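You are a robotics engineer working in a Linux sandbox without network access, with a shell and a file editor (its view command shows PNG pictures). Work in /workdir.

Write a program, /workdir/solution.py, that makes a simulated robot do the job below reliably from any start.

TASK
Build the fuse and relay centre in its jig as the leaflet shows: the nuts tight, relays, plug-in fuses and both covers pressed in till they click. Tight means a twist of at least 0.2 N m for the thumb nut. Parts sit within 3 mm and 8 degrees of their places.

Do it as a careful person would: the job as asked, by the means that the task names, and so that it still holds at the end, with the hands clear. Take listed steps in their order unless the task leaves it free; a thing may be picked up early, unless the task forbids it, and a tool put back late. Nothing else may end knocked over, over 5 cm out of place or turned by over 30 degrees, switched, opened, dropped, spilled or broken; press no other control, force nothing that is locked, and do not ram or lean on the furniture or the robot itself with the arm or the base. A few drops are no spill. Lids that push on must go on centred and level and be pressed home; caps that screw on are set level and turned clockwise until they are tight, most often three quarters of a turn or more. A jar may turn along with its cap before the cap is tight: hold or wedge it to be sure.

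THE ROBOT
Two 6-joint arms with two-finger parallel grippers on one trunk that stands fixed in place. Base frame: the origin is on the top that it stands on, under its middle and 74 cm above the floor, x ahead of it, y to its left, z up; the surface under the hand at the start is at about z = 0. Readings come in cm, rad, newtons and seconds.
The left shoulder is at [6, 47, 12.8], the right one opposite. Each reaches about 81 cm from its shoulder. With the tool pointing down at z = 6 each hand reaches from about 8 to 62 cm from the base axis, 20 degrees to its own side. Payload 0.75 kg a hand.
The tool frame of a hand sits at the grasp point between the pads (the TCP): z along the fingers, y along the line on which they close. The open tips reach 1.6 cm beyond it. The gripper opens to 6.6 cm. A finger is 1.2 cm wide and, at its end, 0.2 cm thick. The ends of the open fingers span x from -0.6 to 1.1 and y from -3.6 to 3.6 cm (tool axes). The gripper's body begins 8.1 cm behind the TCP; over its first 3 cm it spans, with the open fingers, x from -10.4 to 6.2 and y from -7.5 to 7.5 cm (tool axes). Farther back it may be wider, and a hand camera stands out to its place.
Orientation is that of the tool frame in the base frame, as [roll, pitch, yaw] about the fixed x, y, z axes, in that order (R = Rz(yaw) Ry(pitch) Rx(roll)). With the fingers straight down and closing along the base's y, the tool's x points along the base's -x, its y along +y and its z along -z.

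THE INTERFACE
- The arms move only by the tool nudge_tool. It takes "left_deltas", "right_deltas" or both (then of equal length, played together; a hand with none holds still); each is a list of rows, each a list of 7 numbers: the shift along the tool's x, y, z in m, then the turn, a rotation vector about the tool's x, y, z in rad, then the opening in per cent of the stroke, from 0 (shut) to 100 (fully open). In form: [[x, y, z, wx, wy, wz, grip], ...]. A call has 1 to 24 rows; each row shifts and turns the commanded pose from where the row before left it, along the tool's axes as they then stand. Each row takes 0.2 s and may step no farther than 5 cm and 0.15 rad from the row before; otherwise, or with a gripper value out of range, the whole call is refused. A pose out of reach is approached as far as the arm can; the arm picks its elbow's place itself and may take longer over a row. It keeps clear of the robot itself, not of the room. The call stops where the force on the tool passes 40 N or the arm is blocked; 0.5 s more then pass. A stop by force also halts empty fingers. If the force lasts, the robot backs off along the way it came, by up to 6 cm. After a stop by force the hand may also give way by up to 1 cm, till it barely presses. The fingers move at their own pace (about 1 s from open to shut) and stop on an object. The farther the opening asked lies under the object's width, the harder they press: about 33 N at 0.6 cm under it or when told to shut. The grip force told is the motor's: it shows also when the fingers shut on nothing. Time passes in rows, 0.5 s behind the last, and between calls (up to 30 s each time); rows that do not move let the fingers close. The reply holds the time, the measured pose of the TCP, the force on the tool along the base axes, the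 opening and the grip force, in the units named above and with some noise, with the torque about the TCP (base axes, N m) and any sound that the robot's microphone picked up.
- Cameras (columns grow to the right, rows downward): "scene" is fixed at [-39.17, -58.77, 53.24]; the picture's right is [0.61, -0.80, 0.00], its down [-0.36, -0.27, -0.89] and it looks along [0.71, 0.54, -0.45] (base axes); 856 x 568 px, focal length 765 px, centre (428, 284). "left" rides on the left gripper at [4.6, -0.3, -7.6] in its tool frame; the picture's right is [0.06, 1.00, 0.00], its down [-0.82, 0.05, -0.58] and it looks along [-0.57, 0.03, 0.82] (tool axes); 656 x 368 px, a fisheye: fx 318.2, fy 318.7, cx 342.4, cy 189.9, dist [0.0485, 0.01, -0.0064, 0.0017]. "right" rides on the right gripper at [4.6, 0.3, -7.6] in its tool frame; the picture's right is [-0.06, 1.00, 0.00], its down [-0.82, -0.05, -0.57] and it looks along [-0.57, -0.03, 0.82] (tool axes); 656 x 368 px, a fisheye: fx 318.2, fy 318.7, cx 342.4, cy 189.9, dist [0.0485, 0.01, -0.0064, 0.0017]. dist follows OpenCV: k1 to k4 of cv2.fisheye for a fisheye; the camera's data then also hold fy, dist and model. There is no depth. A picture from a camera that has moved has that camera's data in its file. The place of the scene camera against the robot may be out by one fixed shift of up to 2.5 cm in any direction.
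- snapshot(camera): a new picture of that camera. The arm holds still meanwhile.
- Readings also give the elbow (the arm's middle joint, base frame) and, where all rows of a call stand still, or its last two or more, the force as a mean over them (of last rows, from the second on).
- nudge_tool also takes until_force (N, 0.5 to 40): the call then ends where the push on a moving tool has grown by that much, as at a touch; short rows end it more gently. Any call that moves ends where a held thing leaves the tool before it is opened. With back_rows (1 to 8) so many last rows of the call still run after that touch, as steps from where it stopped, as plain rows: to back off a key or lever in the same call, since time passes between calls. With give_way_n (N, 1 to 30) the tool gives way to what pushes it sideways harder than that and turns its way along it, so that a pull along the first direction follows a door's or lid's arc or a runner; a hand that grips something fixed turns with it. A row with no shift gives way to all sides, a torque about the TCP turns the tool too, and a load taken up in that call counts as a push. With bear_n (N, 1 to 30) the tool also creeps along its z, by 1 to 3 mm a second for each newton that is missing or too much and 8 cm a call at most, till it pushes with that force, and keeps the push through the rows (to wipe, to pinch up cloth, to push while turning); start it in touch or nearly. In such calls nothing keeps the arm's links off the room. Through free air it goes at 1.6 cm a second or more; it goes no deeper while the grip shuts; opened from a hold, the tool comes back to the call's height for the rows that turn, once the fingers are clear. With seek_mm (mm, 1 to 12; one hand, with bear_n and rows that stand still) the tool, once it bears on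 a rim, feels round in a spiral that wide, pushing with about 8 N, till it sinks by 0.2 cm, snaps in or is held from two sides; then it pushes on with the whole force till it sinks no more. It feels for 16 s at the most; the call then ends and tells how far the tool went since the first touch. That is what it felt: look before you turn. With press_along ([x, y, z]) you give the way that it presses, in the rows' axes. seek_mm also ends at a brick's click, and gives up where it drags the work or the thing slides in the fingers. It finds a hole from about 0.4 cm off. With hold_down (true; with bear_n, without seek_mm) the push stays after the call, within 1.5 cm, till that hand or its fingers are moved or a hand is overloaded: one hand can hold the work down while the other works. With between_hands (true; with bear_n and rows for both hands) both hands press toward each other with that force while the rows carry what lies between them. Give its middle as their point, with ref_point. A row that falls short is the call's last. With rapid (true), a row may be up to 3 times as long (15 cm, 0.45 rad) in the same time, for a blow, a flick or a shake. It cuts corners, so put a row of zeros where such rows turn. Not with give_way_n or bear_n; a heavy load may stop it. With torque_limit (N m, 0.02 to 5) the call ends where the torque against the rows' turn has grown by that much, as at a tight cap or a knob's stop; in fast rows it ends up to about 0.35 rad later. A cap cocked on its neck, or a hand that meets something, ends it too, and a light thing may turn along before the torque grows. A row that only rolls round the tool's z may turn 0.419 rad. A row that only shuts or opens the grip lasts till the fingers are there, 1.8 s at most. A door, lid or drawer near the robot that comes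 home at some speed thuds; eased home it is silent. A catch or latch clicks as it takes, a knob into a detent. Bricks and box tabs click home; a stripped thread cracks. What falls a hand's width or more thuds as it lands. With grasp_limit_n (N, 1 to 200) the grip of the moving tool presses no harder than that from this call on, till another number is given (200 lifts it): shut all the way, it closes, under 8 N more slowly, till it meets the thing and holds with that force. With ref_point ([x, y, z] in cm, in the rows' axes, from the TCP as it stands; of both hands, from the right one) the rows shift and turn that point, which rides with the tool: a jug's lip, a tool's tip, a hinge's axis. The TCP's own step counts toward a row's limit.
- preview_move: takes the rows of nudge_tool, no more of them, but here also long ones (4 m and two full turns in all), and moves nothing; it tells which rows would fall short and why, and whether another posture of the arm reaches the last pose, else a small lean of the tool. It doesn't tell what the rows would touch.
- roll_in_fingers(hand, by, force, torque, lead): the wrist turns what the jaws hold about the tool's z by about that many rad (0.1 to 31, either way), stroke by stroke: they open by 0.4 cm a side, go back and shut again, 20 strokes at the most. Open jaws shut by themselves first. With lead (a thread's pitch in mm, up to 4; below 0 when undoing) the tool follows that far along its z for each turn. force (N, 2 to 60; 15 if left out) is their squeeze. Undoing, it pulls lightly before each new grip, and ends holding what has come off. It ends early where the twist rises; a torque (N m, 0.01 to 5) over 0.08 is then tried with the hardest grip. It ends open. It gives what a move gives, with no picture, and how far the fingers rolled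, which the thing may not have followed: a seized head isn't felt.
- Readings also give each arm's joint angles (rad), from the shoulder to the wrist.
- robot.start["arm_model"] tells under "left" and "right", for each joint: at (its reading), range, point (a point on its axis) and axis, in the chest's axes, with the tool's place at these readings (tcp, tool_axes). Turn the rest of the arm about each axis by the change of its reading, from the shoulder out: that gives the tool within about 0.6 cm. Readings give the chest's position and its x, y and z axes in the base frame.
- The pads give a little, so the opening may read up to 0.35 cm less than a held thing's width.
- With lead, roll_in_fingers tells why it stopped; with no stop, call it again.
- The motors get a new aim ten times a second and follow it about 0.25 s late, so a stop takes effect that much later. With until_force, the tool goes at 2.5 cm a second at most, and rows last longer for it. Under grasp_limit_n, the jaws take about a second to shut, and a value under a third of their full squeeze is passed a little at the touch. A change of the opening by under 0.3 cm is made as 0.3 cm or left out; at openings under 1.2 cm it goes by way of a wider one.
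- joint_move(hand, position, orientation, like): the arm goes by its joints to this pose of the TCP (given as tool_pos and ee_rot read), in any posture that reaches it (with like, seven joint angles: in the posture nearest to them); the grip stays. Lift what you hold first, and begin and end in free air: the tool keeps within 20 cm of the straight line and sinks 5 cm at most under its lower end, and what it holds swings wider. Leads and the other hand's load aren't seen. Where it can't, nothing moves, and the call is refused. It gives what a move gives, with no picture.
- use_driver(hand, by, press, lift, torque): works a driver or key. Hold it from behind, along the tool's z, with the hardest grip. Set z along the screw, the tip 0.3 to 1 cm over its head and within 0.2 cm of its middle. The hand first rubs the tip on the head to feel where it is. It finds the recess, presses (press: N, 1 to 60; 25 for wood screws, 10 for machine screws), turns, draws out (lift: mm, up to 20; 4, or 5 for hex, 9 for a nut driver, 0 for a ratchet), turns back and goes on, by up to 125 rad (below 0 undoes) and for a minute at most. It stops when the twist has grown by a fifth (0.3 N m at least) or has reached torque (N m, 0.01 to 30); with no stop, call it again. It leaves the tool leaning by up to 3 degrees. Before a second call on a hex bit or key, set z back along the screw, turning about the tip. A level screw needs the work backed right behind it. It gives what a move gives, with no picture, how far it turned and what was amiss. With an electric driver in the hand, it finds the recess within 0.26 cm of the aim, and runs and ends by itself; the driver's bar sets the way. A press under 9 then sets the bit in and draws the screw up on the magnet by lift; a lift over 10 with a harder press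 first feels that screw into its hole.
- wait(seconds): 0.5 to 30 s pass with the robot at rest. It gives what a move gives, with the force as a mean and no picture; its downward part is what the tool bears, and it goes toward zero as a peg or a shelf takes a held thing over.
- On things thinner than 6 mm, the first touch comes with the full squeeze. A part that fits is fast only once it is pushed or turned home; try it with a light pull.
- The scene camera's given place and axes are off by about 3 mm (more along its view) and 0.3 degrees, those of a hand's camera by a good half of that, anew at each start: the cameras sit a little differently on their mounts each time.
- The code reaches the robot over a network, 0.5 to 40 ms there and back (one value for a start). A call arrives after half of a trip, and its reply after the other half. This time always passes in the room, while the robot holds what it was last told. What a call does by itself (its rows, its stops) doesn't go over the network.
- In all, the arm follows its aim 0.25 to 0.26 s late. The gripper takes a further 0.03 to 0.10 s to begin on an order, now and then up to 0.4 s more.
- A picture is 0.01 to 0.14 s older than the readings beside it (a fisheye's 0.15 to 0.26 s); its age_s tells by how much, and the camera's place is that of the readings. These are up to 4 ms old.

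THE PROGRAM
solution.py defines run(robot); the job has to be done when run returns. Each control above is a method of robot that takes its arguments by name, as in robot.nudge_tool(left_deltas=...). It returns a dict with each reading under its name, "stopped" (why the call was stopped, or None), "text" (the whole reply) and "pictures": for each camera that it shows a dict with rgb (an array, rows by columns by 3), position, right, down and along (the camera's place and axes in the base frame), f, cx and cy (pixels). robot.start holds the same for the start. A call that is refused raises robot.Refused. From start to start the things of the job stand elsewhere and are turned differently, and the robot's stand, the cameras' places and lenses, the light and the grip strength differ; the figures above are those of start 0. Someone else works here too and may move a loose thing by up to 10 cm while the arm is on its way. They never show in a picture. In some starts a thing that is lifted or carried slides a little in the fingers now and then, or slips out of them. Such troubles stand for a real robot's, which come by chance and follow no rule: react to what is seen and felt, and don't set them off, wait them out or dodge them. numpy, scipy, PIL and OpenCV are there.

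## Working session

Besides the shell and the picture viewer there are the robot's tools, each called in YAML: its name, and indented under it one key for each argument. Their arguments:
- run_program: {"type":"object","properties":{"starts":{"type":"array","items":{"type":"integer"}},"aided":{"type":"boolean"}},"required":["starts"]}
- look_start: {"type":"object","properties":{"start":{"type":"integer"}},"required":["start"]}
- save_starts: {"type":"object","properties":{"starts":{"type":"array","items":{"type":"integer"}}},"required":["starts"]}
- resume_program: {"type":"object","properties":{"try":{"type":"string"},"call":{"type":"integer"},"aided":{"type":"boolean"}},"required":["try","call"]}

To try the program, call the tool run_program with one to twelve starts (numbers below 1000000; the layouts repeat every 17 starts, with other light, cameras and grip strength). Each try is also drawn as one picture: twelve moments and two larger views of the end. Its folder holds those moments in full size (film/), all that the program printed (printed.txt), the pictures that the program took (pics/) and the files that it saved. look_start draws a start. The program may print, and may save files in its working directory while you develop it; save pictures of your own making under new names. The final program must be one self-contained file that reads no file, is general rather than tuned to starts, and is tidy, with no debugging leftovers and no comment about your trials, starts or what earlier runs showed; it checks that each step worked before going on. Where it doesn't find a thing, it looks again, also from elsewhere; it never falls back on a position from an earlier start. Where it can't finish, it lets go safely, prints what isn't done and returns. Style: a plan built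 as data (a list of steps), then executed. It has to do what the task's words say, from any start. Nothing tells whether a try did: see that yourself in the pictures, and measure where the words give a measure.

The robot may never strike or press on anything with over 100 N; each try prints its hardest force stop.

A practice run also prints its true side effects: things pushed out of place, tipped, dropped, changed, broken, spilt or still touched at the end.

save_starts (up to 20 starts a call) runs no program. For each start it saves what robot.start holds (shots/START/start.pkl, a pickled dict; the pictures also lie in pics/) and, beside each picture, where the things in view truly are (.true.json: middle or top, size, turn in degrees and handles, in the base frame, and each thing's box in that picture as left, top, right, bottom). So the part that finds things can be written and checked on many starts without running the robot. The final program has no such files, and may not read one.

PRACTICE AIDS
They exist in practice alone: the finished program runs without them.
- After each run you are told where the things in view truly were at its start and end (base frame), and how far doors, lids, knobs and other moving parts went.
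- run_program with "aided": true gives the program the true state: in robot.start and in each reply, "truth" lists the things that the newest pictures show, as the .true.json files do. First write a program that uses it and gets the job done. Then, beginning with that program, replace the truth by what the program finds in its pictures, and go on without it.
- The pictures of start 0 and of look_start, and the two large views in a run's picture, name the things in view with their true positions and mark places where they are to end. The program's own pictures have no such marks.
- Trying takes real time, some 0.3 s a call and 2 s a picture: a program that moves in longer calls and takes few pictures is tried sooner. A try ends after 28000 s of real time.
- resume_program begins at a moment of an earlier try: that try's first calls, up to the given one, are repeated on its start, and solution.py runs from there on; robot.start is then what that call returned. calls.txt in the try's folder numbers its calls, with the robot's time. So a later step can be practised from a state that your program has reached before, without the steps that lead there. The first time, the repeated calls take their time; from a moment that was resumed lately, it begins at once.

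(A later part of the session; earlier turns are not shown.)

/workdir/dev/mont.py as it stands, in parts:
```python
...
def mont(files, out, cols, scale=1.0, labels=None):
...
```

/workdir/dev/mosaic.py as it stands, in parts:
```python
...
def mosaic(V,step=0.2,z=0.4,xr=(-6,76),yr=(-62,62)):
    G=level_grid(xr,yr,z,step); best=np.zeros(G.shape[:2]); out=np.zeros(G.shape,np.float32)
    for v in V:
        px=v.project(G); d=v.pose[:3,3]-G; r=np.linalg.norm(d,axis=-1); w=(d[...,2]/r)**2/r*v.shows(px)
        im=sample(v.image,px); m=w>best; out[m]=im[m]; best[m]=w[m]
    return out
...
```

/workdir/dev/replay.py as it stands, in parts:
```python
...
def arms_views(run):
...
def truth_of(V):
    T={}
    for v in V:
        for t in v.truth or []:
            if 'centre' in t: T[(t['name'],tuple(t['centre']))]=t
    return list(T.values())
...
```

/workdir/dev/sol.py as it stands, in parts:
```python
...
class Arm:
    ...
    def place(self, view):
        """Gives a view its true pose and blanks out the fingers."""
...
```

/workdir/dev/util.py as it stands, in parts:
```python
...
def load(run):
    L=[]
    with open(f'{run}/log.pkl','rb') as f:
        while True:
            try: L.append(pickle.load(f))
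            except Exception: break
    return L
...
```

```bash
cd /workdir; cat dev/build.py dev/util.py dev/replay.py dev/state.py dev/show.py dev/mosaic.py exp/rec.py exp/dev.py exp/fix.py exp/common.py exp/collect4.py exp/skill3.py exp/skill4.py exp/skill5.py exp/skill6.py
```

```text
import sys,glob
parts=sorted(glob.glob('/workdir/src/*.py'))
txt='\n\n'.join(open(p).read().rstrip('\n')+'\n' for p in parts)
for e in sys.argv[1:]:
    txt+='\n\n'+open(e).read()
open('/workdir/solution.py','w').write(txt)
open('/workdir/dev/sol.py','w').write('\n\n'.join(open(p).read().rstrip('\n')+'\n' for p in parts))
print(len(txt.splitlines()),'lines')
import pickle,sys,os,cv2,numpy as np
sys.path.insert(0,'/workdir/dev')
from mont import mont
np.set_printoptions(precision=3,suppress=True,linewidth=200)
def load(run):
    L=[]
    with open(f'{run}/log.pkl','rb') as f:
        while True:
            try: L.append(pickle.load(f))
            except Exception: break
    return L
def pic(run,n,cam,p):
    p=dict(p)
    f=f"{run}/{p['file']}" if 'file' in p else f"{run}/pics/{n:03d}_{cam}.png"
    p['rgb']=cv2.imread(f)[:,:,::-1].copy()
    return p
def gam(im,g=0.6): return (255*(im/255.)**g).astype(np.uint8)
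def views(run,cams=('left','right')):
    from sol import View
    out=[];last=None
    for n,name,kw,rep,dt in load(run):
        if 'left_tool_pos' in rep: last=rep
        if name=='snapshot' and kw['camera'] in cams:
            c=kw['camera']; v=View(pic(run,n,c,rep['pictures'][c])); v.n=n; v.hand=c; v.rep=last; v.truth=rep.get('truth'); v.run=run
            out.append(v)
    return out
def ortho(v,T,xr,yr,z,step,grid=True,g=0.7):
    from sol import level_grid,sample,apply
    G=level_grid(xr,yr,z,step); px=v.project(apply(T,G))
    im=sample(v.image,px)*v.inside(px)[...,None]
    return gridded(gam(im[:,:,::-1],g),xr,yr,step) if grid else im
def gridded(im,xr,yr,step,every=1):
    im=np.ascontiguousarray(im[::-1,::-1]); H,W=im.shape[:2]
    for x in range(int(np.ceil(xr[0])),int(xr[1])+1,every):
        r=int(round(H-1-(x-xr[0])/step)); cv2.putText(im,str(x),(0,r+4),0,0.4,(0,255,255),1)
        for y in range(int(np.ceil(yr[0])),int(yr[1])+1,every):
            c=int(round(W-1-(y-yr[0])/step)); cv2.circle(im,(c,r),1,(0,255,0),-1)
    for y in range(int(np.ceil(yr[0])),int(yr[1])+1,every):
        c=int(round(W-1-(y-yr[0])/step)); cv2.putText(im,str(y),(c-6,12),0,0.4,(0,255,255),1)
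    return im
def draw(v,shape,pose,im=None,k=3,col=(0,255,0),hiders=()):
    from sol import apply,inv
    if im is None: im=cv2.resize(gam(v.rgb[:,:,::-1].copy(),0.7),None,fx=k,fy=k,interpolation=cv2.INTER_CUBIC)
    idx,o=shape.seen_from(apply(inv(pose),v.pose[:3,3])); P=apply(pose,shape.points[idx]); px=v.project(P)
    keep=v.inside(px)
    for b in hiders: keep&=~b.hide(P,v.pose[:3,3])
    sh=v.shows(px)
    for p,s in zip(px[keep],sh[keep]): cv2.circle(im,(int((p[0]+.5)*k),int((p[1]+.5)*k)),1,col if s else (0,0,255),-1 if k>1 else 0)
    return im
def crop(im,px,k,r):
    H,W=im.shape[:2]; pad=cv2.copyMakeBorder(im,r*k,r*k,r*k,r*k,cv2.BORDER_CONSTANT)
    x,y=int(np.clip(px[0],0,W/k))*k,int(np.clip(px[1],0,H/k))*k
    return pad[y:y+2*r*k,x:x+2*r*k][::-1,::-1].copy()
import sys; sys.path.insert(0,'/workdir/dev')
from util import *; from sol import *
def start_of(run):
    L=load(run); st=dict(L[0][3]); st['pictures']={c:pic(run,0,c,p) for c,p in st['pictures'].items()}
    class R: start=st
    return R,L
def arms_views(run):
    R,L=start_of(run); A={h:Arm(R,h) for h in('left','right')}; V=[]
    for n,name,kw,rep,dt in L:
        if 'left_tool_pos' in rep:
            for a in A.values(): a.read(rep)
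        if name=='snapshot' and kw['camera']!='scene':
            h=kw['camera']; a=A[h]
            class Rb:
                def wait(s,seconds): return a.reply
                def snapshot(s,camera): return {'pictures':{h:pic(run,n,h,rep['pictures'][h])}}
            a.robot=Rb(); v=a.look(); v.n=n; v.hand=h; v.arm=a; v.truth=rep.get('truth'); v.tag=None; v.dq=v.q-a.q; V.append(v)
        if name=='note:tag' and V: V[-1].tag=kw['tag']
    return A,V
def calibrated(run):
    A,V=arms_views(run); C=pickle.load(open('/workdir/data/calib.pkl','rb'))[run]
    for h,a in A.items(): a.offsets,a.mount,a.finger_mount,a.kin.shoulder=C[h]
    for v in V: v.arm.place(v)
    return A,V,C['box']
def truth_of(V):
    T={}
    for v in V:
        for t in v.truth or []:
            if 'centre' in t: T[(t['name'],tuple(t['centre']))]=t
    return list(T.values())
import glob
RUNS=['runs/007_start1']+sorted(glob.glob('runs/008_*'),key=lambda r:int(r.split('start')[1]))
from replay import *
import sol
KINDS={k.name:k for k in vars(sol).values() if isinstance(k,Kind)}
def from_ck(run,n):
    st=pickle.load(open(f'{run}/ck/{n}.pkl','rb'))
    class R: start=st['start']
    A={h:Arm(R,h) for h in('left','right')}
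    for h,a in A.items(): a.offsets,a.mount,a.finger_mount,a.kin.shoulder,a.aim,a.bias,a.aim_known,a.grip,i,a.in_hand=st['arms'][h]
    return A,st
def view_at(run,A,n0,L=None):
    for n,name,kw,rep,dt in L or load(run):
        if 'left_tool_pos' in rep:
            for a in A.values(): a.read(rep)
        if n==n0 and name=='snapshot':
            h=kw['camera']; a=A[h]
            class Rb:
                def wait(s,seconds): return a.reply
                def snapshot(s,camera): return {'pictures':{h:pic(run,n,h,rep['pictures'][h])}}
            a.robot=Rb(); v=a.look(); v.truth=rep.get('truth'); v.n=n; return v
import sys; sys.path.insert(0,'/workdir/dev')
from util import *
import glob
run=glob.glob(f'/workdir/runs/{sys.argv[1]}*')[0]; cols=int(sys.argv[2]); sc=float(sys.argv[3])
fs=[glob.glob(f'{run}/im/{int(n):04d}_*.png')[0] for n in sys.argv[4:]]
mont([gam(cv2.imread(f),0.7)[::-1,::-1].copy() for f in fs],'/workdir/tmp/m.png',cols,sc,[f[-14:-4] for f in fs])
from replay import *
def mosaic(V,step=0.2,z=0.4,xr=(-6,76),yr=(-62,62)):
    G=level_grid(xr,yr,z,step); best=np.zeros(G.shape[:2]); out=np.zeros(G.shape,np.float32)
    for v in V:
        px=v.project(G); d=v.pose[:3,3]-G; r=np.linalg.norm(d,axis=-1); w=(d[...,2]/r)**2/r*v.shows(px)
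        im=sample(v.image,px); m=w>best; out[m]=im[m]; best[m]=w[m]
    return out
if __name__=='__main__':
    ims=[]
    for run in sys.argv[1:]:
        A,V,box=calibrated(run); im=gam(np.clip(mosaic(V),0,255)[::-1,::-1,::-1],.8).copy()
        for t in truth_of(V):
            cv2.circle(im,(int((62-t['centre'][1])/.2),int((76-t['centre'][0])/.2)),14,(255,0,255),1)
        ims.append(im)
    mont(ims,'tmp/m.png',2,1.0,[r[5:] for r in sys.argv[1:]])
import pickle, time, os, sys
class Rec:
    """dev wrapper: logs each call and reply (pictures as jpg/png refs)"""
    def __init__(s, robot, keep=False):
        s.r=robot; s.Refused=robot.Refused; s.start=s.start0=robot.start; s.n=0; s.keep=keep
        s.f=open('log.pkl','wb'); s.dump('start',{},robot.start,0); s.t0=time.time()
    def dump(s,name,kw,rep,dt):
        rep=dict(rep); pics={}
        for c,p in rep.get('pictures',{}).items():
            p=dict(p); rgb=p.pop('rgb')
            if s.keep or name=='start':
                os.makedirs('im',exist_ok=True)
                p['file']=f'im/{s.n:04d}_{c}.png'; cv2.imwrite(p['file'],rgb[:,:,::-1])
            pics[c]=p
        rep['pictures']=pics
        pickle.dump((s.n,name,kw,rep,dt),s.f); s.f.flush()
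    def note(s,what,**kw):
        pickle.dump((s.n,'note:'+what,kw,{},0),s.f); s.f.flush()
    def __getattr__(s,name):
        def call(**kw):
            t=time.time()
            try: rep=getattr(s.r,name)(**kw)
            except s.Refused as e:
                s.n+=1; s.dump(name,kw,{'refused':str(e)},time.time()-t); raise
            s.n+=1; s.last=rep; s.dump(name,kw,rep,time.time()-t)
            return rep
        return call
import re
KINDS={k.name:k for k in [v for v in list(globals().values()) if isinstance(v,Kind)]}
np.set_printoptions(precision=3,suppress=True,linewidth=200)
def ckpt(b,tag='',**extra):
    r=b.robot
    st={'start':r.start0,'box':b.box.pose if b.box else None,'fix':[([n for n,s in globals().items() if s is t.shape][0],t.pose) for t in b.fixtures],
        'parts':[(p.kind.name,p.pose,p.score,p.fitted) for p in b.parts],
        'arms':{h:(a.offsets,a.mount,a.finger_mount,a.kin.shoulder,a.aim,a.bias,a.aim_known,a.grip,b.parts.index(a.held) if a.held else None,a.in_hand) for h,a in b.arms.items()},'extra':extra}
    os.makedirs('ck',exist_ok=True); pickle.dump(st,open(f'ck/{r.n}.pkl','wb')); print('CKPT',r.n,tag)
def restore(robot,path):
    st=pickle.load(open(path,'rb')); now=robot.start; robot.start=robot.start0=st['start']; robot.n=int(os.path.basename(path)[:-4])
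    b=Bench(robot); b.box=Thing(BOX,st['box']); b.fixtures=[Thing(globals()[n],p) for n,p in st['fix']]
    for n,pose,sc,f in st['parts']:
        b.parts.append(Part(KINDS[n],pose,sc)); b.parts[-1].fitted=f
    rep=robot.wait(seconds=0.5)
    for h,a in b.arms.items():
        a.offsets,a.mount,a.finger_mount,a.kin.shoulder,a.aim,a.bias,a.aim_known,a.grip,i,a.in_hand=st['arms'][h]; a.held=None if i is None else b.parts[i]; a.read(rep)
    return b,st['extra']
def sound(rep):
    return ' | '.join(l[:160] for l in rep['text'].splitlines() if not re.match(r'(left_|right_|chest|time|left joints|right joints|stops so far)',l))
def say(arm,tag,goal=None,point=(0,0,0)):
    print('   ',tag,arm.robot.n,'miss',arm.miss(goal,point).round(3) if goal is not None else arm.tool[:3,3],'F',arm.force,'w',arm.opening,sound(arm.reply))
TRAY=Shape([block(21.7,16.3,(0,2.3))]); PEGS=Shape([block(20.9,18.9,(0,1.4))]); LEAF=Shape([Solid(rectangle((0,20),45),0,28,top_outline=rectangle((9.5,10.5),45))])
def tr(arm,P,r=3.5):
    return [(t['centre'],t['yaw'],t['tilt']) for t in arm.reply.get('truth',[]) if 'centre' in t and norm(np.array(t['centre'])-P)<r]
def inspect(b,arm,part):
    views=[]
    for _ in range(2): views.append(look_closely(b,arm,part.core,15+2*part.shape.radius-5,views,part))
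    fits=recognise(views,part.kind,part.core,b.hiders(part.core,part))
    part.pose,part.score=fits[0].pose,fits[0].score
    print('  inspect',part.kind.name,[round(f.score,2) for f in fits],part.core.round(2),'z axis',part.pose[:3,2].round(2))
    return views
def fetch(b,part,local,arm,height=0.0):
    for _ in range(3):
        views=inspect(b,arm,part)
        take,put,final=plan_move(b,part,b.box.pose@local,arm,height)
        print('  plan',final,take.arm.hand,'tilts %.0f %.0f'%(math.acos(-take.tool[2,2])/DEG,math.acos(-put.tool[2,2])/DEG),take.grip.cost,take.opening)
        pick(b,part,take,views)
        if final: return put
        set_down(b,put)
SURVEY=[((8,20,0),36,120,-35),((32,38,0),36,120,-35),((62,38,0),36,120,-35),((62,44,0),36,150,-35),((50,50,0),36,-90,-21),((44,26,0),36,-90,-21),((32,26,0),36,-120,-21),((26,44,0),36,-120,-35),((14,8,0),36,-150,-35)]
WEDGE=Shape([Solid(rectangle((0,22),54),0,30,top_outline=rectangle((15,22),54))])
def run(robot):
    robot=Rec(robot,True); b=Bench(robot); b.fixtures.append(Thing(WEDGE,shift(47,0))); unfold(b); calibrate_arms(b); ckpt(b,'calibrated')
    T={}
    def note():
        for t in robot.last.get('truth',[]):
            if 'centre' in t: T[(t['name'],tuple(t['centre']))]=t
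    for arm in list(b.arms.values())[::-1]:
        for pl in SURVEY:
            look_round(b,arm,[pl]); robot.note('tag',tag='survey'); note()
    for arm in b.arms.values():
        mine=[t for t in T.values() if (arm.side==1)==(t['name'] in('thumb nut','strip fuse','copper busbar'))]
        for t in sorted(mine,key=lambda t:heading(np.array(t['centre'])-arm.kin.shoulder)):
            views=[]; P=np.array(t['centre'])+[.4,.1,.1]+np.random.uniform(-.4,.4,3)*[1,1,0]
            try:
                for k in range(3):
                    views.append(look_closely(b,arm,P,17 if t['name'] in('strip fuse','copper busbar') else 15,views)); robot.note('tag',tag=('close',t['name'],tuple(t['centre']),k))
            except Trouble as e: print('trouble',e,t['name'],t['centre'])
    for arm in b.arms.values(): b.park(arm)
def on_studs(b,arm,part,local,entry,low):
    put=fetch(b,part,local,arm,0.3)
    local=inv(b.box.pose)@raised(put.tool,-0.3)@inv(put.grip.pose); P=(b.box.pose@local)[:3,3]
    b.travel(arm,raised(put.tool,entry+2.2))
    T=aim_at_box(b,arm,local); pt=apply(arm.in_hand,(0,0,low))
    def s(tag): print(tag,b.robot.n,arm.miss(T,pt).round(2),arm.force,arm.opening,tr(arm,P+[0,0,1],2.4),sound(arm.reply))
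    for h in (1.6,0.9,0.4):
        arm.move(raised(T,entry+h))
    s('down')
    T2=aim_at_box(b,arm,local); T=T2; ckpt(b,'entry',local=local)
    for h in (0.1,-.2,-.5):
        arm.move(raised(T,entry+h),free=False); s('in %.1f'%h)
    return put,T,s
def run(robot):
    robot=Rec(robot,True); b,ex=restore(robot,'/workdir/runs/017_start0/ck/75.pkl'); robot.n=87; arm=b.arms['left']
    arm.resume(); T=arm.tool; part=arm.held; let_go(arm,2.4); part.fitted=True; arm.move(raised(T,4))
    for part,row in ((b.parts[1],ROW),(b.parts[2],-ROW)):
        entry=STUD_TOP-WASHER_TOP-0.24
        put,T,s=on_studs(b,arm,part,shift(row,8.65,WASHER_TOP+0.24+0.55)@rot_z(90*DEG),entry,-.55)
        if arm.miss(T,(0,0,0))[2]<-entry+0.25:
            arm.nudge([[0.]*6+[arm.percent()]]*12,bear_n=6,seek_mm=3); s('seek'); arm.resume()
        else:
            for h in (0.5,0.0,-0.3):
                arm.move(raised(T,h),free=False); s('on %.1f'%h)
        arm.look()
        T=arm.tool; let_go(arm,put.opening); part.fitted=True; s('open'); arm.move(raised(T,4)); s('up'); arm.look()
    ckpt(b,'strips')
    part=b.parts[13]; local=shift(ROW,STUD_COLUMNS[0],STUD_TOP+1.05)
    put,T,s=on_studs(b,arm,part,local,0.0,-1.05)
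    arm.look(); ckpt(b,'nut on')
    arm.read(robot.roll_in_fingers(hand='left',by=12,force=15,torque=0.3,lead=1.25)); s('roll')
    arm.look()
def run(robot):
    robot=Rec(robot,True); b,ex=restore(robot,'/workdir/runs/018_start0/ck/187.pkl'); arm=b.arms['left']
    P=apply(b.box.pose,(ROW,STUD_COLUMNS[0],6)); T=arm.tool
    print('tool',T[:3,3],'nut',(T@arm.in_hand)[:3,3],'P',P)
    def s(tag): print(tag,b.robot.n,(arm.tool-T)[:3,3].round(2),'q5 %.2f'%arm.q[5],arm.force,arm.reply['left_ft_torque'][2],arm.opening,tr(arm,P,1.8),sound(arm.reply))
    def roll(angle,step=0.4,**o):
        n=int(abs(angle)/step)+1
        arm.nudge([[0,0,0,0,0,angle/n,arm.percent()]]*n,**o); arm.aim=arm.aim+[0,0,0,0,0,angle]
    arm.set_grip(3.5); arm.move(raised(T,0.5)); s('up')
    z=0
    for k in range(12):
        roll(-2.3-arm.q[5])
        G=make_pose(T@rot_z(arm.q[5]-(-0.09)),T[:3,3]+[0,0,z]); arm.move(G,free=False); z-=0.09
        s('back')
        arm.set_grip(1.6); roll(4.6,torque_limit=0.3); s('turn')
        if arm.reply['stopped']: break
        arm.set_grip(3.5)
    ckpt(b,'tight')
    for k in range(12):
        roll(0.06,0.05); s('more')
def run(robot):
    robot=Rec(robot,True); b,ex=restore(robot,'/workdir/runs/010_start0/ck/51.pkl'); arm=b.use(b.arms['right'])
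    for part,row,col in ((b.parts[4],ROW,0),(b.parts[5],ROW,1)):
        half=part.shape.high[2]
        local=shift(row,POCKET_COLUMNS[col],DECK+0.55)@rot_z(90*DEG); entry=half-0.55
        put=fetch(b,part,local,arm)
        local=inv(b.box.pose)@put.tool@inv(put.grip.pose); P=(b.box.pose@local)[:3,3]
        b.travel(arm,raised(put.tool,entry+2.2))
        T=aim_at_box(b,arm,local); pt=apply(arm.in_hand,(0,0,-half))
        def s(tag): print(tag,b.robot.n,arm.miss(T,pt).round(2),arm.force,arm.opening,tr(arm,P,2.4),sound(arm.reply))
        for h in (1.6,0.9,0.4):
            arm.move(raised(T,entry+h))
        s('down')
        T=aim_at_box(b,arm,local); ckpt(b,'entry',local=local)
        for h in (0.1,-.3,-.7,-1.0,-1.3,-1.6):
            arm.move(raised(T,entry+h),free=False); s('in %.1f'%h)
        arm.look()
        if arm.miss(T,pt)[2]<-0.05:
            arm.nudge([[0.]*6+[arm.percent()]]*12,bear_n=6,seek_mm=3,press_along=(arm.tool[:3,:3].T@-UP).tolist()); s('seek'); arm.resume()
        H=arm.tool; let_go(arm,put.opening); s('open'); arm.move(raised(H,4)); s('up'); arm.look(); ckpt(b,'loose')
        part.pose=b.box.pose@local; part.fitted=True
        T=tool_down(P+[0,0,half-1.0],0,0)@shift(-.2,0,-1.44); arm.grip=part.shape.high[0]*2+1.0; pt=TIP
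        b.travel(arm,raised(T,3))
        for h in (2,1.3,.6,0): arm.move(raised(T,h))
        s('at'); arm.set_grip(0); s('grip')
        for f in (5,15,22,30,30):
            arm.nudge([[0.]*6+[arm.percent()]]*8,bear_n=f); s('bear %d'%f)
        arm.look(); H=arm.tool; arm.resume(); arm.set_grip(part.shape.high[0]*2+1.0); s('open'); arm.move(raised(H,4)); s('up')
def run(robot):
    robot=Rec(robot,True); b,ex=restore(robot,'/workdir/runs/010_start0/ck/51.pkl'); arm=b.use(b.arms['right'])
    T=tool_down(apply(b.box.pose,(0,-5.5,DECK)),0,0)@shift(-.3,0,-1.44); arm.grip=0
    b.travel(arm,raised(T,3))
    for h in (2,1.3,.6,0,-.2): arm.move(raised(T,h),free=h>0)
    q0=arm.q.copy(); a0=arm.aim.copy()
    def to(aim):
        st=to_twist(inv(arm.kin.forward(arm.aim))@arm.kin.forward(aim)); n=int(norm(st[:3])/1.0)+1
        poses=[arm.kin.forward(a) for a in np.linspace(arm.aim,aim,n+1)]
        rows=[[*(s[:3]/100).tolist(),*s[3:].tolist(),0] for s in [to_twist(inv(a)@c) for a,c in zip(poses,poses[1:])]]
        arm.nudge(rows+[[0.]*7]*3); arm.aim=aim
        F=np.array(arm.reply['right_mean force']); J=arm.read_kin.jacobian(arm.q)[:3]/100
        print(((aim-a0)*1000).round(0),'dq',((arm.q-q0)*1000).round(0),'F',F,'tau',(J.T@F).round(1)[[0,1,2,4]],arm.reply['stopped'])
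        return not arm.reply['stopped']
    print(q0,arm.read_kin.jacobian(arm.q)[:3].round(0))
    for d in ([0,1,1,0,0,0],[0,1,.5,0,0,0],[0,1,.2,0,0,0]):
        for k in (0.02,0.04,0.06,0.08,0.1,0.12,0.14):
            if not to(a0+k*np.array(d)): return
            if norm(arm.force)>30: break
        to(a0)
        for h in (1,.4,0,-.2): arm.move(raised(T,h),free=h>0)
        q0=arm.q.copy(); a0=arm.aim.copy()
```

View /workdir/start0/pics/000_scene.png

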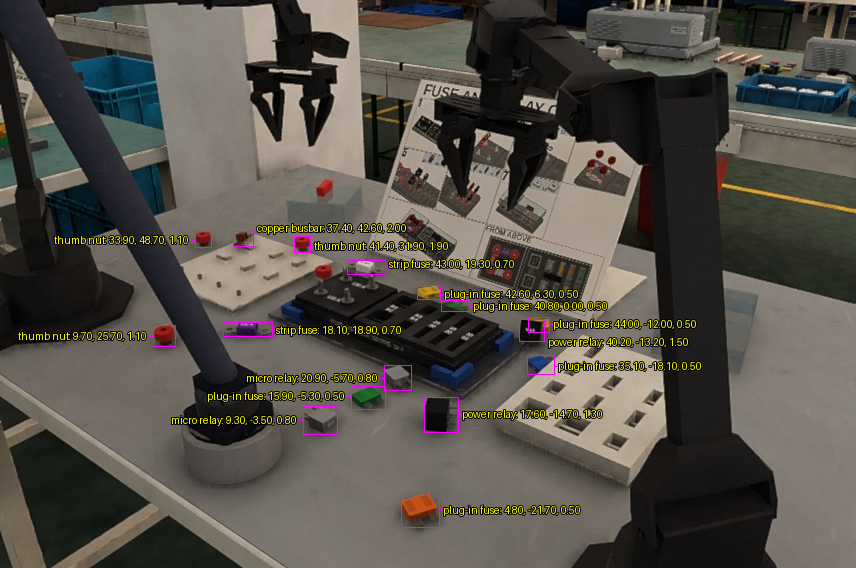

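```bash
cd /workdir; export OMP_NUM_THREADS=1 OPENBLAS_NUM_THREADS=1; cat > dev/clean.py <<'EOF'
from state import *
import glob
CLEAN=['runs/024_start18','runs/024_start19']+sorted(glob.glob('runs/025_*'))
def load_clean(run):
    A,V=arms_views(run)
    st=pickle.load(open(sorted(glob.glob(f'{run}/ck/*.pkl'))[0],'rb'))
    for h,a in A.items(): a.offsets,a.mount,a.finger_mount,a.kin.shoulder=st['arms'][h][:4]
    for v in V: v.arm.place(v)
    return A,V,st['box']
def far_views(V): return [v for v in V if v.tag in (None,'survey')]
EOF
cat > tmp/m1.py <<'EOF'
import sys; sys.path.insert(0,'/workdir/dev')
from clean import *
from mosaic import mosaic
ims=[]
for run in CLEAN[:4]:
    A,V,box=load_clean(run); im=gam(np.clip(mosaic(far_views(V),0.18),0,255)[::-1,::-1,::-1],.8).copy()
    ims.append(im)
mont(ims,'tmp/m.png',2,1.0,[r[5:] for r in CLEAN[:4]])
EOF
python3 tmp/m1.py; df -h /workdir | tail -1; free -m
```

```text
/dev/vda        252G  2.9G   79G   4% /
               total        used        free      shared  buff/cache   available
Mem:            3984         427        3286          13         500        3556
Swap:              0           0           0
```

View /workdir/tmp/m.png

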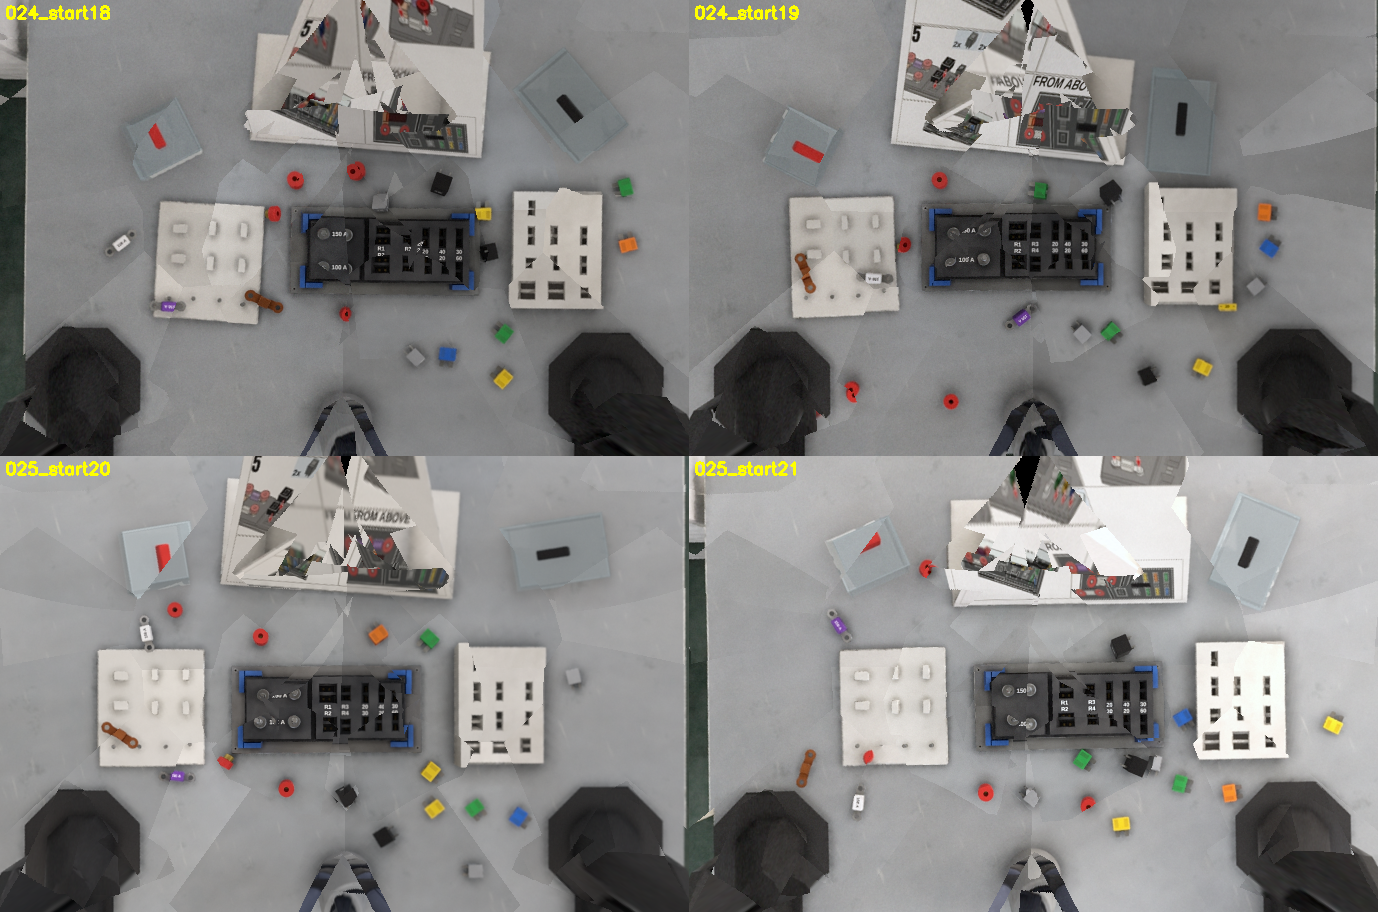

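```bash
cd /workdir; export OMP_NUM_THREADS=1 OPENBLAS_NUM_THREADS=1; cat > tmp/m2.py <<'EOF'
import sys; sys.path.insert(0,'/workdir/dev')
from clean import *
A,V,box=load_clean(CLEAN[0])
for t in truth_of(V): print({k:v for k,v in t.items()})
print([ (v.n,v.hand,v.tag if not isinstance(v.tag,tuple) else 'c') for v in V][:34])
F=far_views(V)
mont([gam(v.rgb[::-1,::-1,::-1].copy(),.8) for v in F[14:]],'tmp/m.png',4,0.62,[f'{v.n}{v.hand}' for v in F[14:]])
EOF
python3 tmp/m2.py | cut -c1-260
```

```text
{'name': 'copper busbar', 'centre': [21.3, 14.4, 1.3], 'size': [2.0, 7.2, 1.4], 'yaw': -25.0, 'tilt': 10, 'foot_top_z': [-0.1, 2.7]}
{'name': 'strip fuse', 'centre': [20.1, 32.0, 1.5], 'size': [6.9, 1.8, 1.4], 'yaw': 87.0, 'tilt': 0, 'foot_top_z': [0.8, 2.2]}
{'name': 'strip fuse', 'centre': [31.4, 40.5, 0.7], 'size': [6.9, 1.8, 1.4], 'yaw': -51.0, 'tilt': 0, 'foot_top_z': [0.0, 1.4]}
{'name': 'power relay', 'centre': [30.5, -25.2, 1.8], 'size': [2.6, 2.8, 3.6], 'yaw': -77.0, 'tilt': 112, 'foot_top_z': [0.0, 3.7]}
{'name': 'power relay', 'centre': [42.7, -16.9, 1.3], 'size': [2.6, 2.8, 3.6], 'yaw': -19.0, 'tilt': 90, 'foot_top_z': [0.0, 2.6]}
{'name': 'micro relay', 'centre': [11.8, -12.4, 0.8], 'size': [1.5, 2.2, 3.5], 'yaw': 44.0, 'tilt': 90, 'foot_top_z': [0.0, 1.5]}
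{'name': 'micro relay', 'centre': [39.5, -6.5, 1.1], 'size': [1.5, 2.2, 3.5], 'yaw': 0.0, 'tilt': 65, 'foot_top_z': [-0.4, 2.5]}
{'name': 'plug-in fuse', 'centre': [8.2, -28.0, 0.5], 'size': [0.9, 2.9, 3.4], 'yaw': 48.0, 'tilt': 90, 'foot_top_z': [0.0, 0.9]}
{'name': 'plug-in fuse', 'centre': [38.0, -24.7, 1.0], 'size': [0.9, 2.9, 3.4], 'yaw': -90.0, 'tilt': 90, 'foot_top_z': [0.0, 2.0]}
{'name': 'plug-in fuse', 'centre': [16.2, -28.1, 0.5], 'size': [0.9, 2.9, 3.4], 'yaw': 51.0, 'tilt': 90, 'foot_top_z': [0.0, 0.9]}
{'name': 'plug-in fuse', 'centre': [42.3, -49.8, 0.5], 'size': [0.9, 2.9, 3.4], 'yaw': 106.0, 'tilt': 90, 'foot_top_z': [0.0, 0.9]}
{'name': 'plug-in fuse', 'centre': [32.6, -50.6, 0.5], 'size': [0.9, 2.9, 3.4], 'yaw': 15.0, 'tilt': 90, 'foot_top_z': [0.0, 0.9]}
{'name': 'plug-in fuse', 'centre': [11.6, -18.4, 0.5], 'size': [0.9, 2.9, 3.4], 'yaw': 174.0, 'tilt': 90, 'foot_top_z': [0.0, 0.9]}
{'name': 'thumb nut', 'centre': [19.3, 0.0, 1.1], 'size': [2.6, 2.6, 2.1], 'yaw': 174.0, 'tilt': 0, 'foot_top_z': [0.0, 2.1]}
{'name': 'thumb nut', 'centre': [36.8, 13.3, 1.2], 'size': [2.6, 2.6, 2.1], 'yaw': 142.0, 'tilt': 61, 'foot_top_z': [-0.9, 3.3]}
{'name': 'thumb nut', 'centre': [42.4, 9.0, 1.1], 'size': [2.6, 2.6, 2.1], 'yaw': 37.0, 'tilt': 0, 'foot_top_z': [0.0, 2.1]}
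{'name': 'thumb nut', 'centre': [44.3, -2.2, 1.1], 'size': [2.6, 2.6, 2.1], 'yaw': -105.0, 'tilt': 0, 'foot_top_z': [0.0, 2.1]}
{'name': 'power relay', 'centre': [45.0, -11.4, 1.3], 'size': [2.6, 2.8, 3.6], 'yaw': -21.0, 'tilt': 90, 'foot_top_z': [0.0, 2.6]}
[(9, 'left', None), (12, 'left', None), (15, 'left', None), (18, 'left', None), (21, 'left', None), (24, 'left', None), (28, 'left', None), (32, 'right', None), (35, 'right', None), (38, 'right', None), (41, 'right', None), (44, 'right', None), (47, 'right', N
```

View /workdir/tmp/m.png

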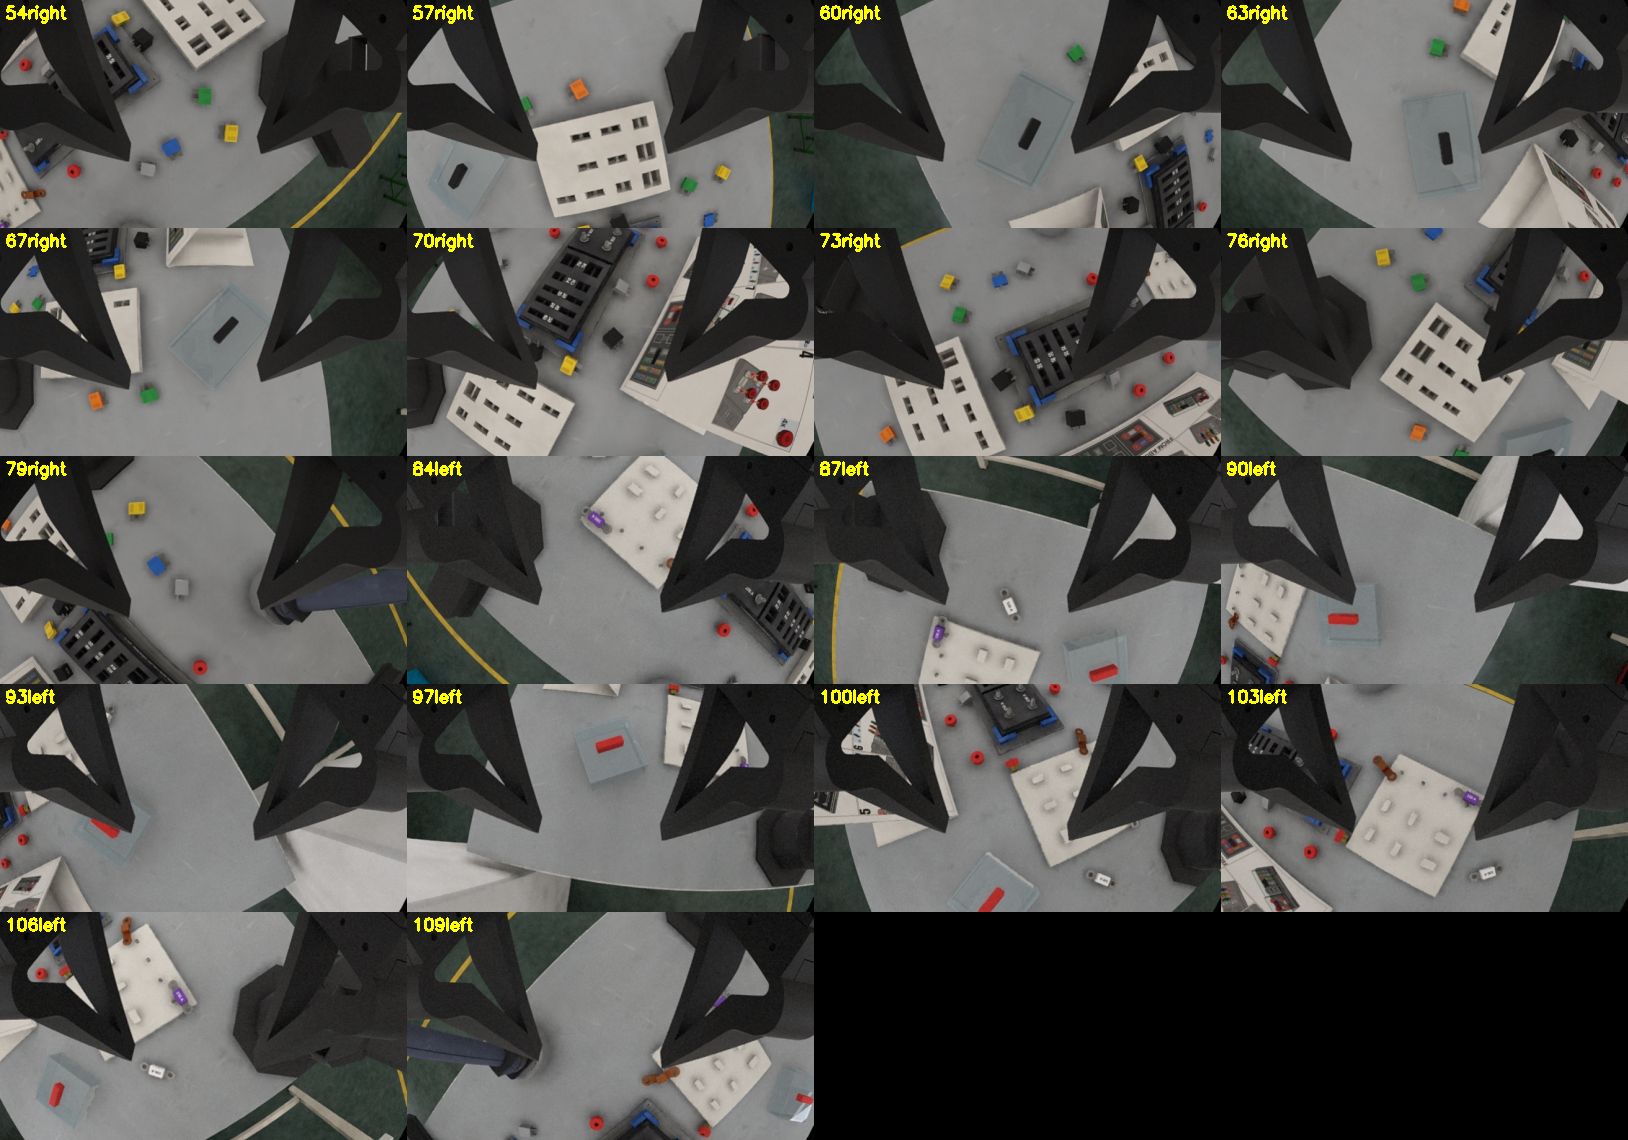

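```bash
cd /workdir; cat dev/gfit.py dev/bacover.py dev/mont.py; export OMP_NUM_THREADS=1 OPENBLAS_NUM_THREADS=1; cat > tmp/m3.py <<'EOF'
import sys; sys.path.insert(0,'/workdir/dev')
from clean import *
ims=[]
for run in CLEAN[:6]:
    A,V,box=load_clean(run)
    F=far_views(V)
    for k in (16,17,26):
        v=F[k]; ims.append(gam(v.rgb[::-1,::-1,::-1].copy(),.8))
mont(ims[:12],'tmp/m.png',3,0.8,[str(i) for i in range(12)])
EOF
python3 tmp/m3.py
```

```text
import sys; sys.path.insert(0,'dev')
from replay import *
D=pickle.load(open('data/sight.pkl','rb')); C=pickle.load(open('data/calib.pkl','rb'))
def fit(run,terms,usedq=0,prior=0.08):
    box=C[run]['box']; H=['left','right']
    def res(x,raw=False):
        g=dict(zip(terms,x[21:])); B=shift(x[0],x[1],g.get('z',0))@rot_z(x[2]); own=x[3:21].reshape(2,9); R=[]
        for d in D[run]:
            o=own[H.index(d['h'])]; q=d['q']-usedq*d['dq']+o[:6]
            for j in range(1,6): q[j]+=g.get(f'c{j}',0)*d['g'][j]/100
            c=inv(d['seen']); c[:3,3]=(c[:3,3]-[0,0,DECK])*(1+g.get('s',0))+[0,0,DECK]
            T=B@c@inv(shift(*(o[6:]+[g.get('mx',0),0,g.get('mz',0)]))@d['X']); R.append(to_twist(inv(d['K'].forward(q))@T))
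        R=np.array(R)
        return R if raw else np.r_[(R/[.06,.06,.06,.004,.004,.003]).ravel(),(own/[.025,.015,.02,.05,.04,.05,prior,prior,prior]).ravel(),x[21:]*.3]
    x0=np.r_[box[:2,3],0,C[run]['left'][0],0,0,0,C[run]['right'][0],0,0,0,np.zeros(len(terms))]
    o=optimize.least_squares(res,x0,loss='soft_l1',f_scale=2,x_scale='jac',max_nfev=12); R=res(o.x,True)
    return np.r_[o.cost,o.x[21:]],np.sqrt((R**2).mean(0))*[10,10,10,57,57,57],o.x[3:21].reshape(2,9)
if __name__=='__main__':
  for terms,u in ((['z'],0),(['z'],1),(['z','s'],0),(['z','mx','mz'],0),(['z','s','mx','mz'],0),(['z','s','mx','mz','c2','c3','c4'],0)):
    O=[fit(r,terms,u) for r in D]
    print(terms,u,np.mean([o[0] for o in O],0),'sd',np.std([o[0] for o in O],0),'\n    rms',np.mean([o[1] for o in O],0).round(2),'mean own',(np.mean([o[2] for o in O],(0,1))*([57]*6+[10]*3)).round(1))
from replay import *
from ba import ba
A,V6,box=calibrated('runs/006_start17')
class O:
    def __init__(s,p): s.__dict__=p
def cover(paint):
    def build(p):
        a=O(p); return Shape([block(a.x,a.y,(a.z0,a.h),'tint'),block((a.ox-a.hx/2,a.ox+a.hx/2),(a.oy-a.hy/2,a.oy+a.hy/2),(a.h,a.ht),paint,1.5)],step=0.3037)
    return build
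def tri(W,px):
    M=np.zeros((3,3));b=np.zeros(3)
    for v,p in zip(W,px):
        d=v.rays(np.array(p,float)); Q=np.eye(3)-np.outer(d,d); M+=Q; b+=Q@v.pose[:3,3]
    return np.linalg.solve(M,b)
def px(u,w,k): return (655-((u-598*(k%3))/1.3+100),367-((w-400*(k//3))/1.3+60))
ims=[]
for paint,ns,pp,P in (('red',(168,173,178),[px(293,158,0),px(811,308,1),px(1424,217,2)],dict(x=11,y=10.8,z0=0,h=4.5,ht=5.8,hx=4.4,hy=1.2,ox=0,oy=0)),('dark',(262,267,272),[px(258,635,3),px(851,651,4),px(1434,655,5)],dict(x=11,y=17,z0=0,h=3.3,ht=4.6,hx=1.2,hy=4.4,ox=0,oy=0))):
    W=[v for v in V6 if v.n in ns]; c=tri(W,pp); print(c)
    P['h']=c[2]-.65; P['ht']=c[2]+.65; build=cover(paint); F=shift(c[0],c[1],0); sp=[.5,.5,.1,.01,.01,.2]
    f=max((fit_shape(W,build(P),F@rot_z(y*DEG),F,sp,(12,8,5,3)) for y in range(0,180,10)),key=lambda f:f.score)
    for k in range(3):
        f=fit_shape(W,build(P),f.pose,F,sp,(8,5,3,2)); print(f.score,f.pose[:3,3])
        items=[dict(view=v,pose=f.pose,frame=F,spread=[.08,.08,.08,.005,.005,.005]) for v in W]
        P=ba(build,P,items,fixed=('z0','ox','oy')[:3 if k<2 else 1],rounds=4,first=(8,4,2.5,2),verbose=False,minscore=.1,prior=.5)
    ims+=[draw(it['view'],it['S'],it['fit'],k=2)[::-1,::-1][120:,200:1120] for it in items]
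mont(ims,'tmp/a.png',3,0.62)
A,V,box=calibrated('runs/007_start1'); V={v.n:v for v in V}
a=[ortho(V[59],np.eye(4),(16,42),(10,38),0.8,.05),ortho(V[65],np.eye(4),(16,42),(10,38),0.8,.05),ortho(V[125],np.eye(4),(16,42),(-52,-24),2.2,.05),ortho(V[131],np.eye(4),(16,42),(-52,-24),2.2,.05)]
b=np.hstack([cv2.resize(i,(427,396)) for i in a]); c=cv2.imread('tmp/a.png'); cv2.imwrite('tmp/a.png',np.vstack([c[:,:1708],b]))
import sys, cv2, numpy as np
def mont(files, out, cols, scale=1.0, labels=None):
    ims=[cv2.imread(f) if isinstance(f,str) else f for f in files]
    ims=[cv2.resize(i,None,fx=scale,fy=scale,interpolation=cv2.INTER_AREA if scale<1 else cv2.INTER_CUBIC) for i in ims]
    h=max(i.shape[0] for i in ims); w=max(i.shape[1] for i in ims)
    rows=(len(ims)+cols-1)//cols
    M=np.zeros((rows*h,cols*w,3),np.uint8)
    for k,i in enumerate(ims):
        i=i.copy()
        if labels: cv2.putText(i,str(labels[k]),(5,18),0,0.55,(0,255,255),2)
        M[k//cols*h:k//cols*h+i.shape[0],k%cols*w:k%cols*w+i.shape[1]]=i
    cv2.imwrite(out,M)
if __name__=='__main__':
    mont(sys.argv[4:],sys.argv[1],int(sys.argv[2]),float(sys.argv[3]),[f.split('/')[-3]+'/'+f.split('/')[-1][:-4] for f in sys.argv[4:]])
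```

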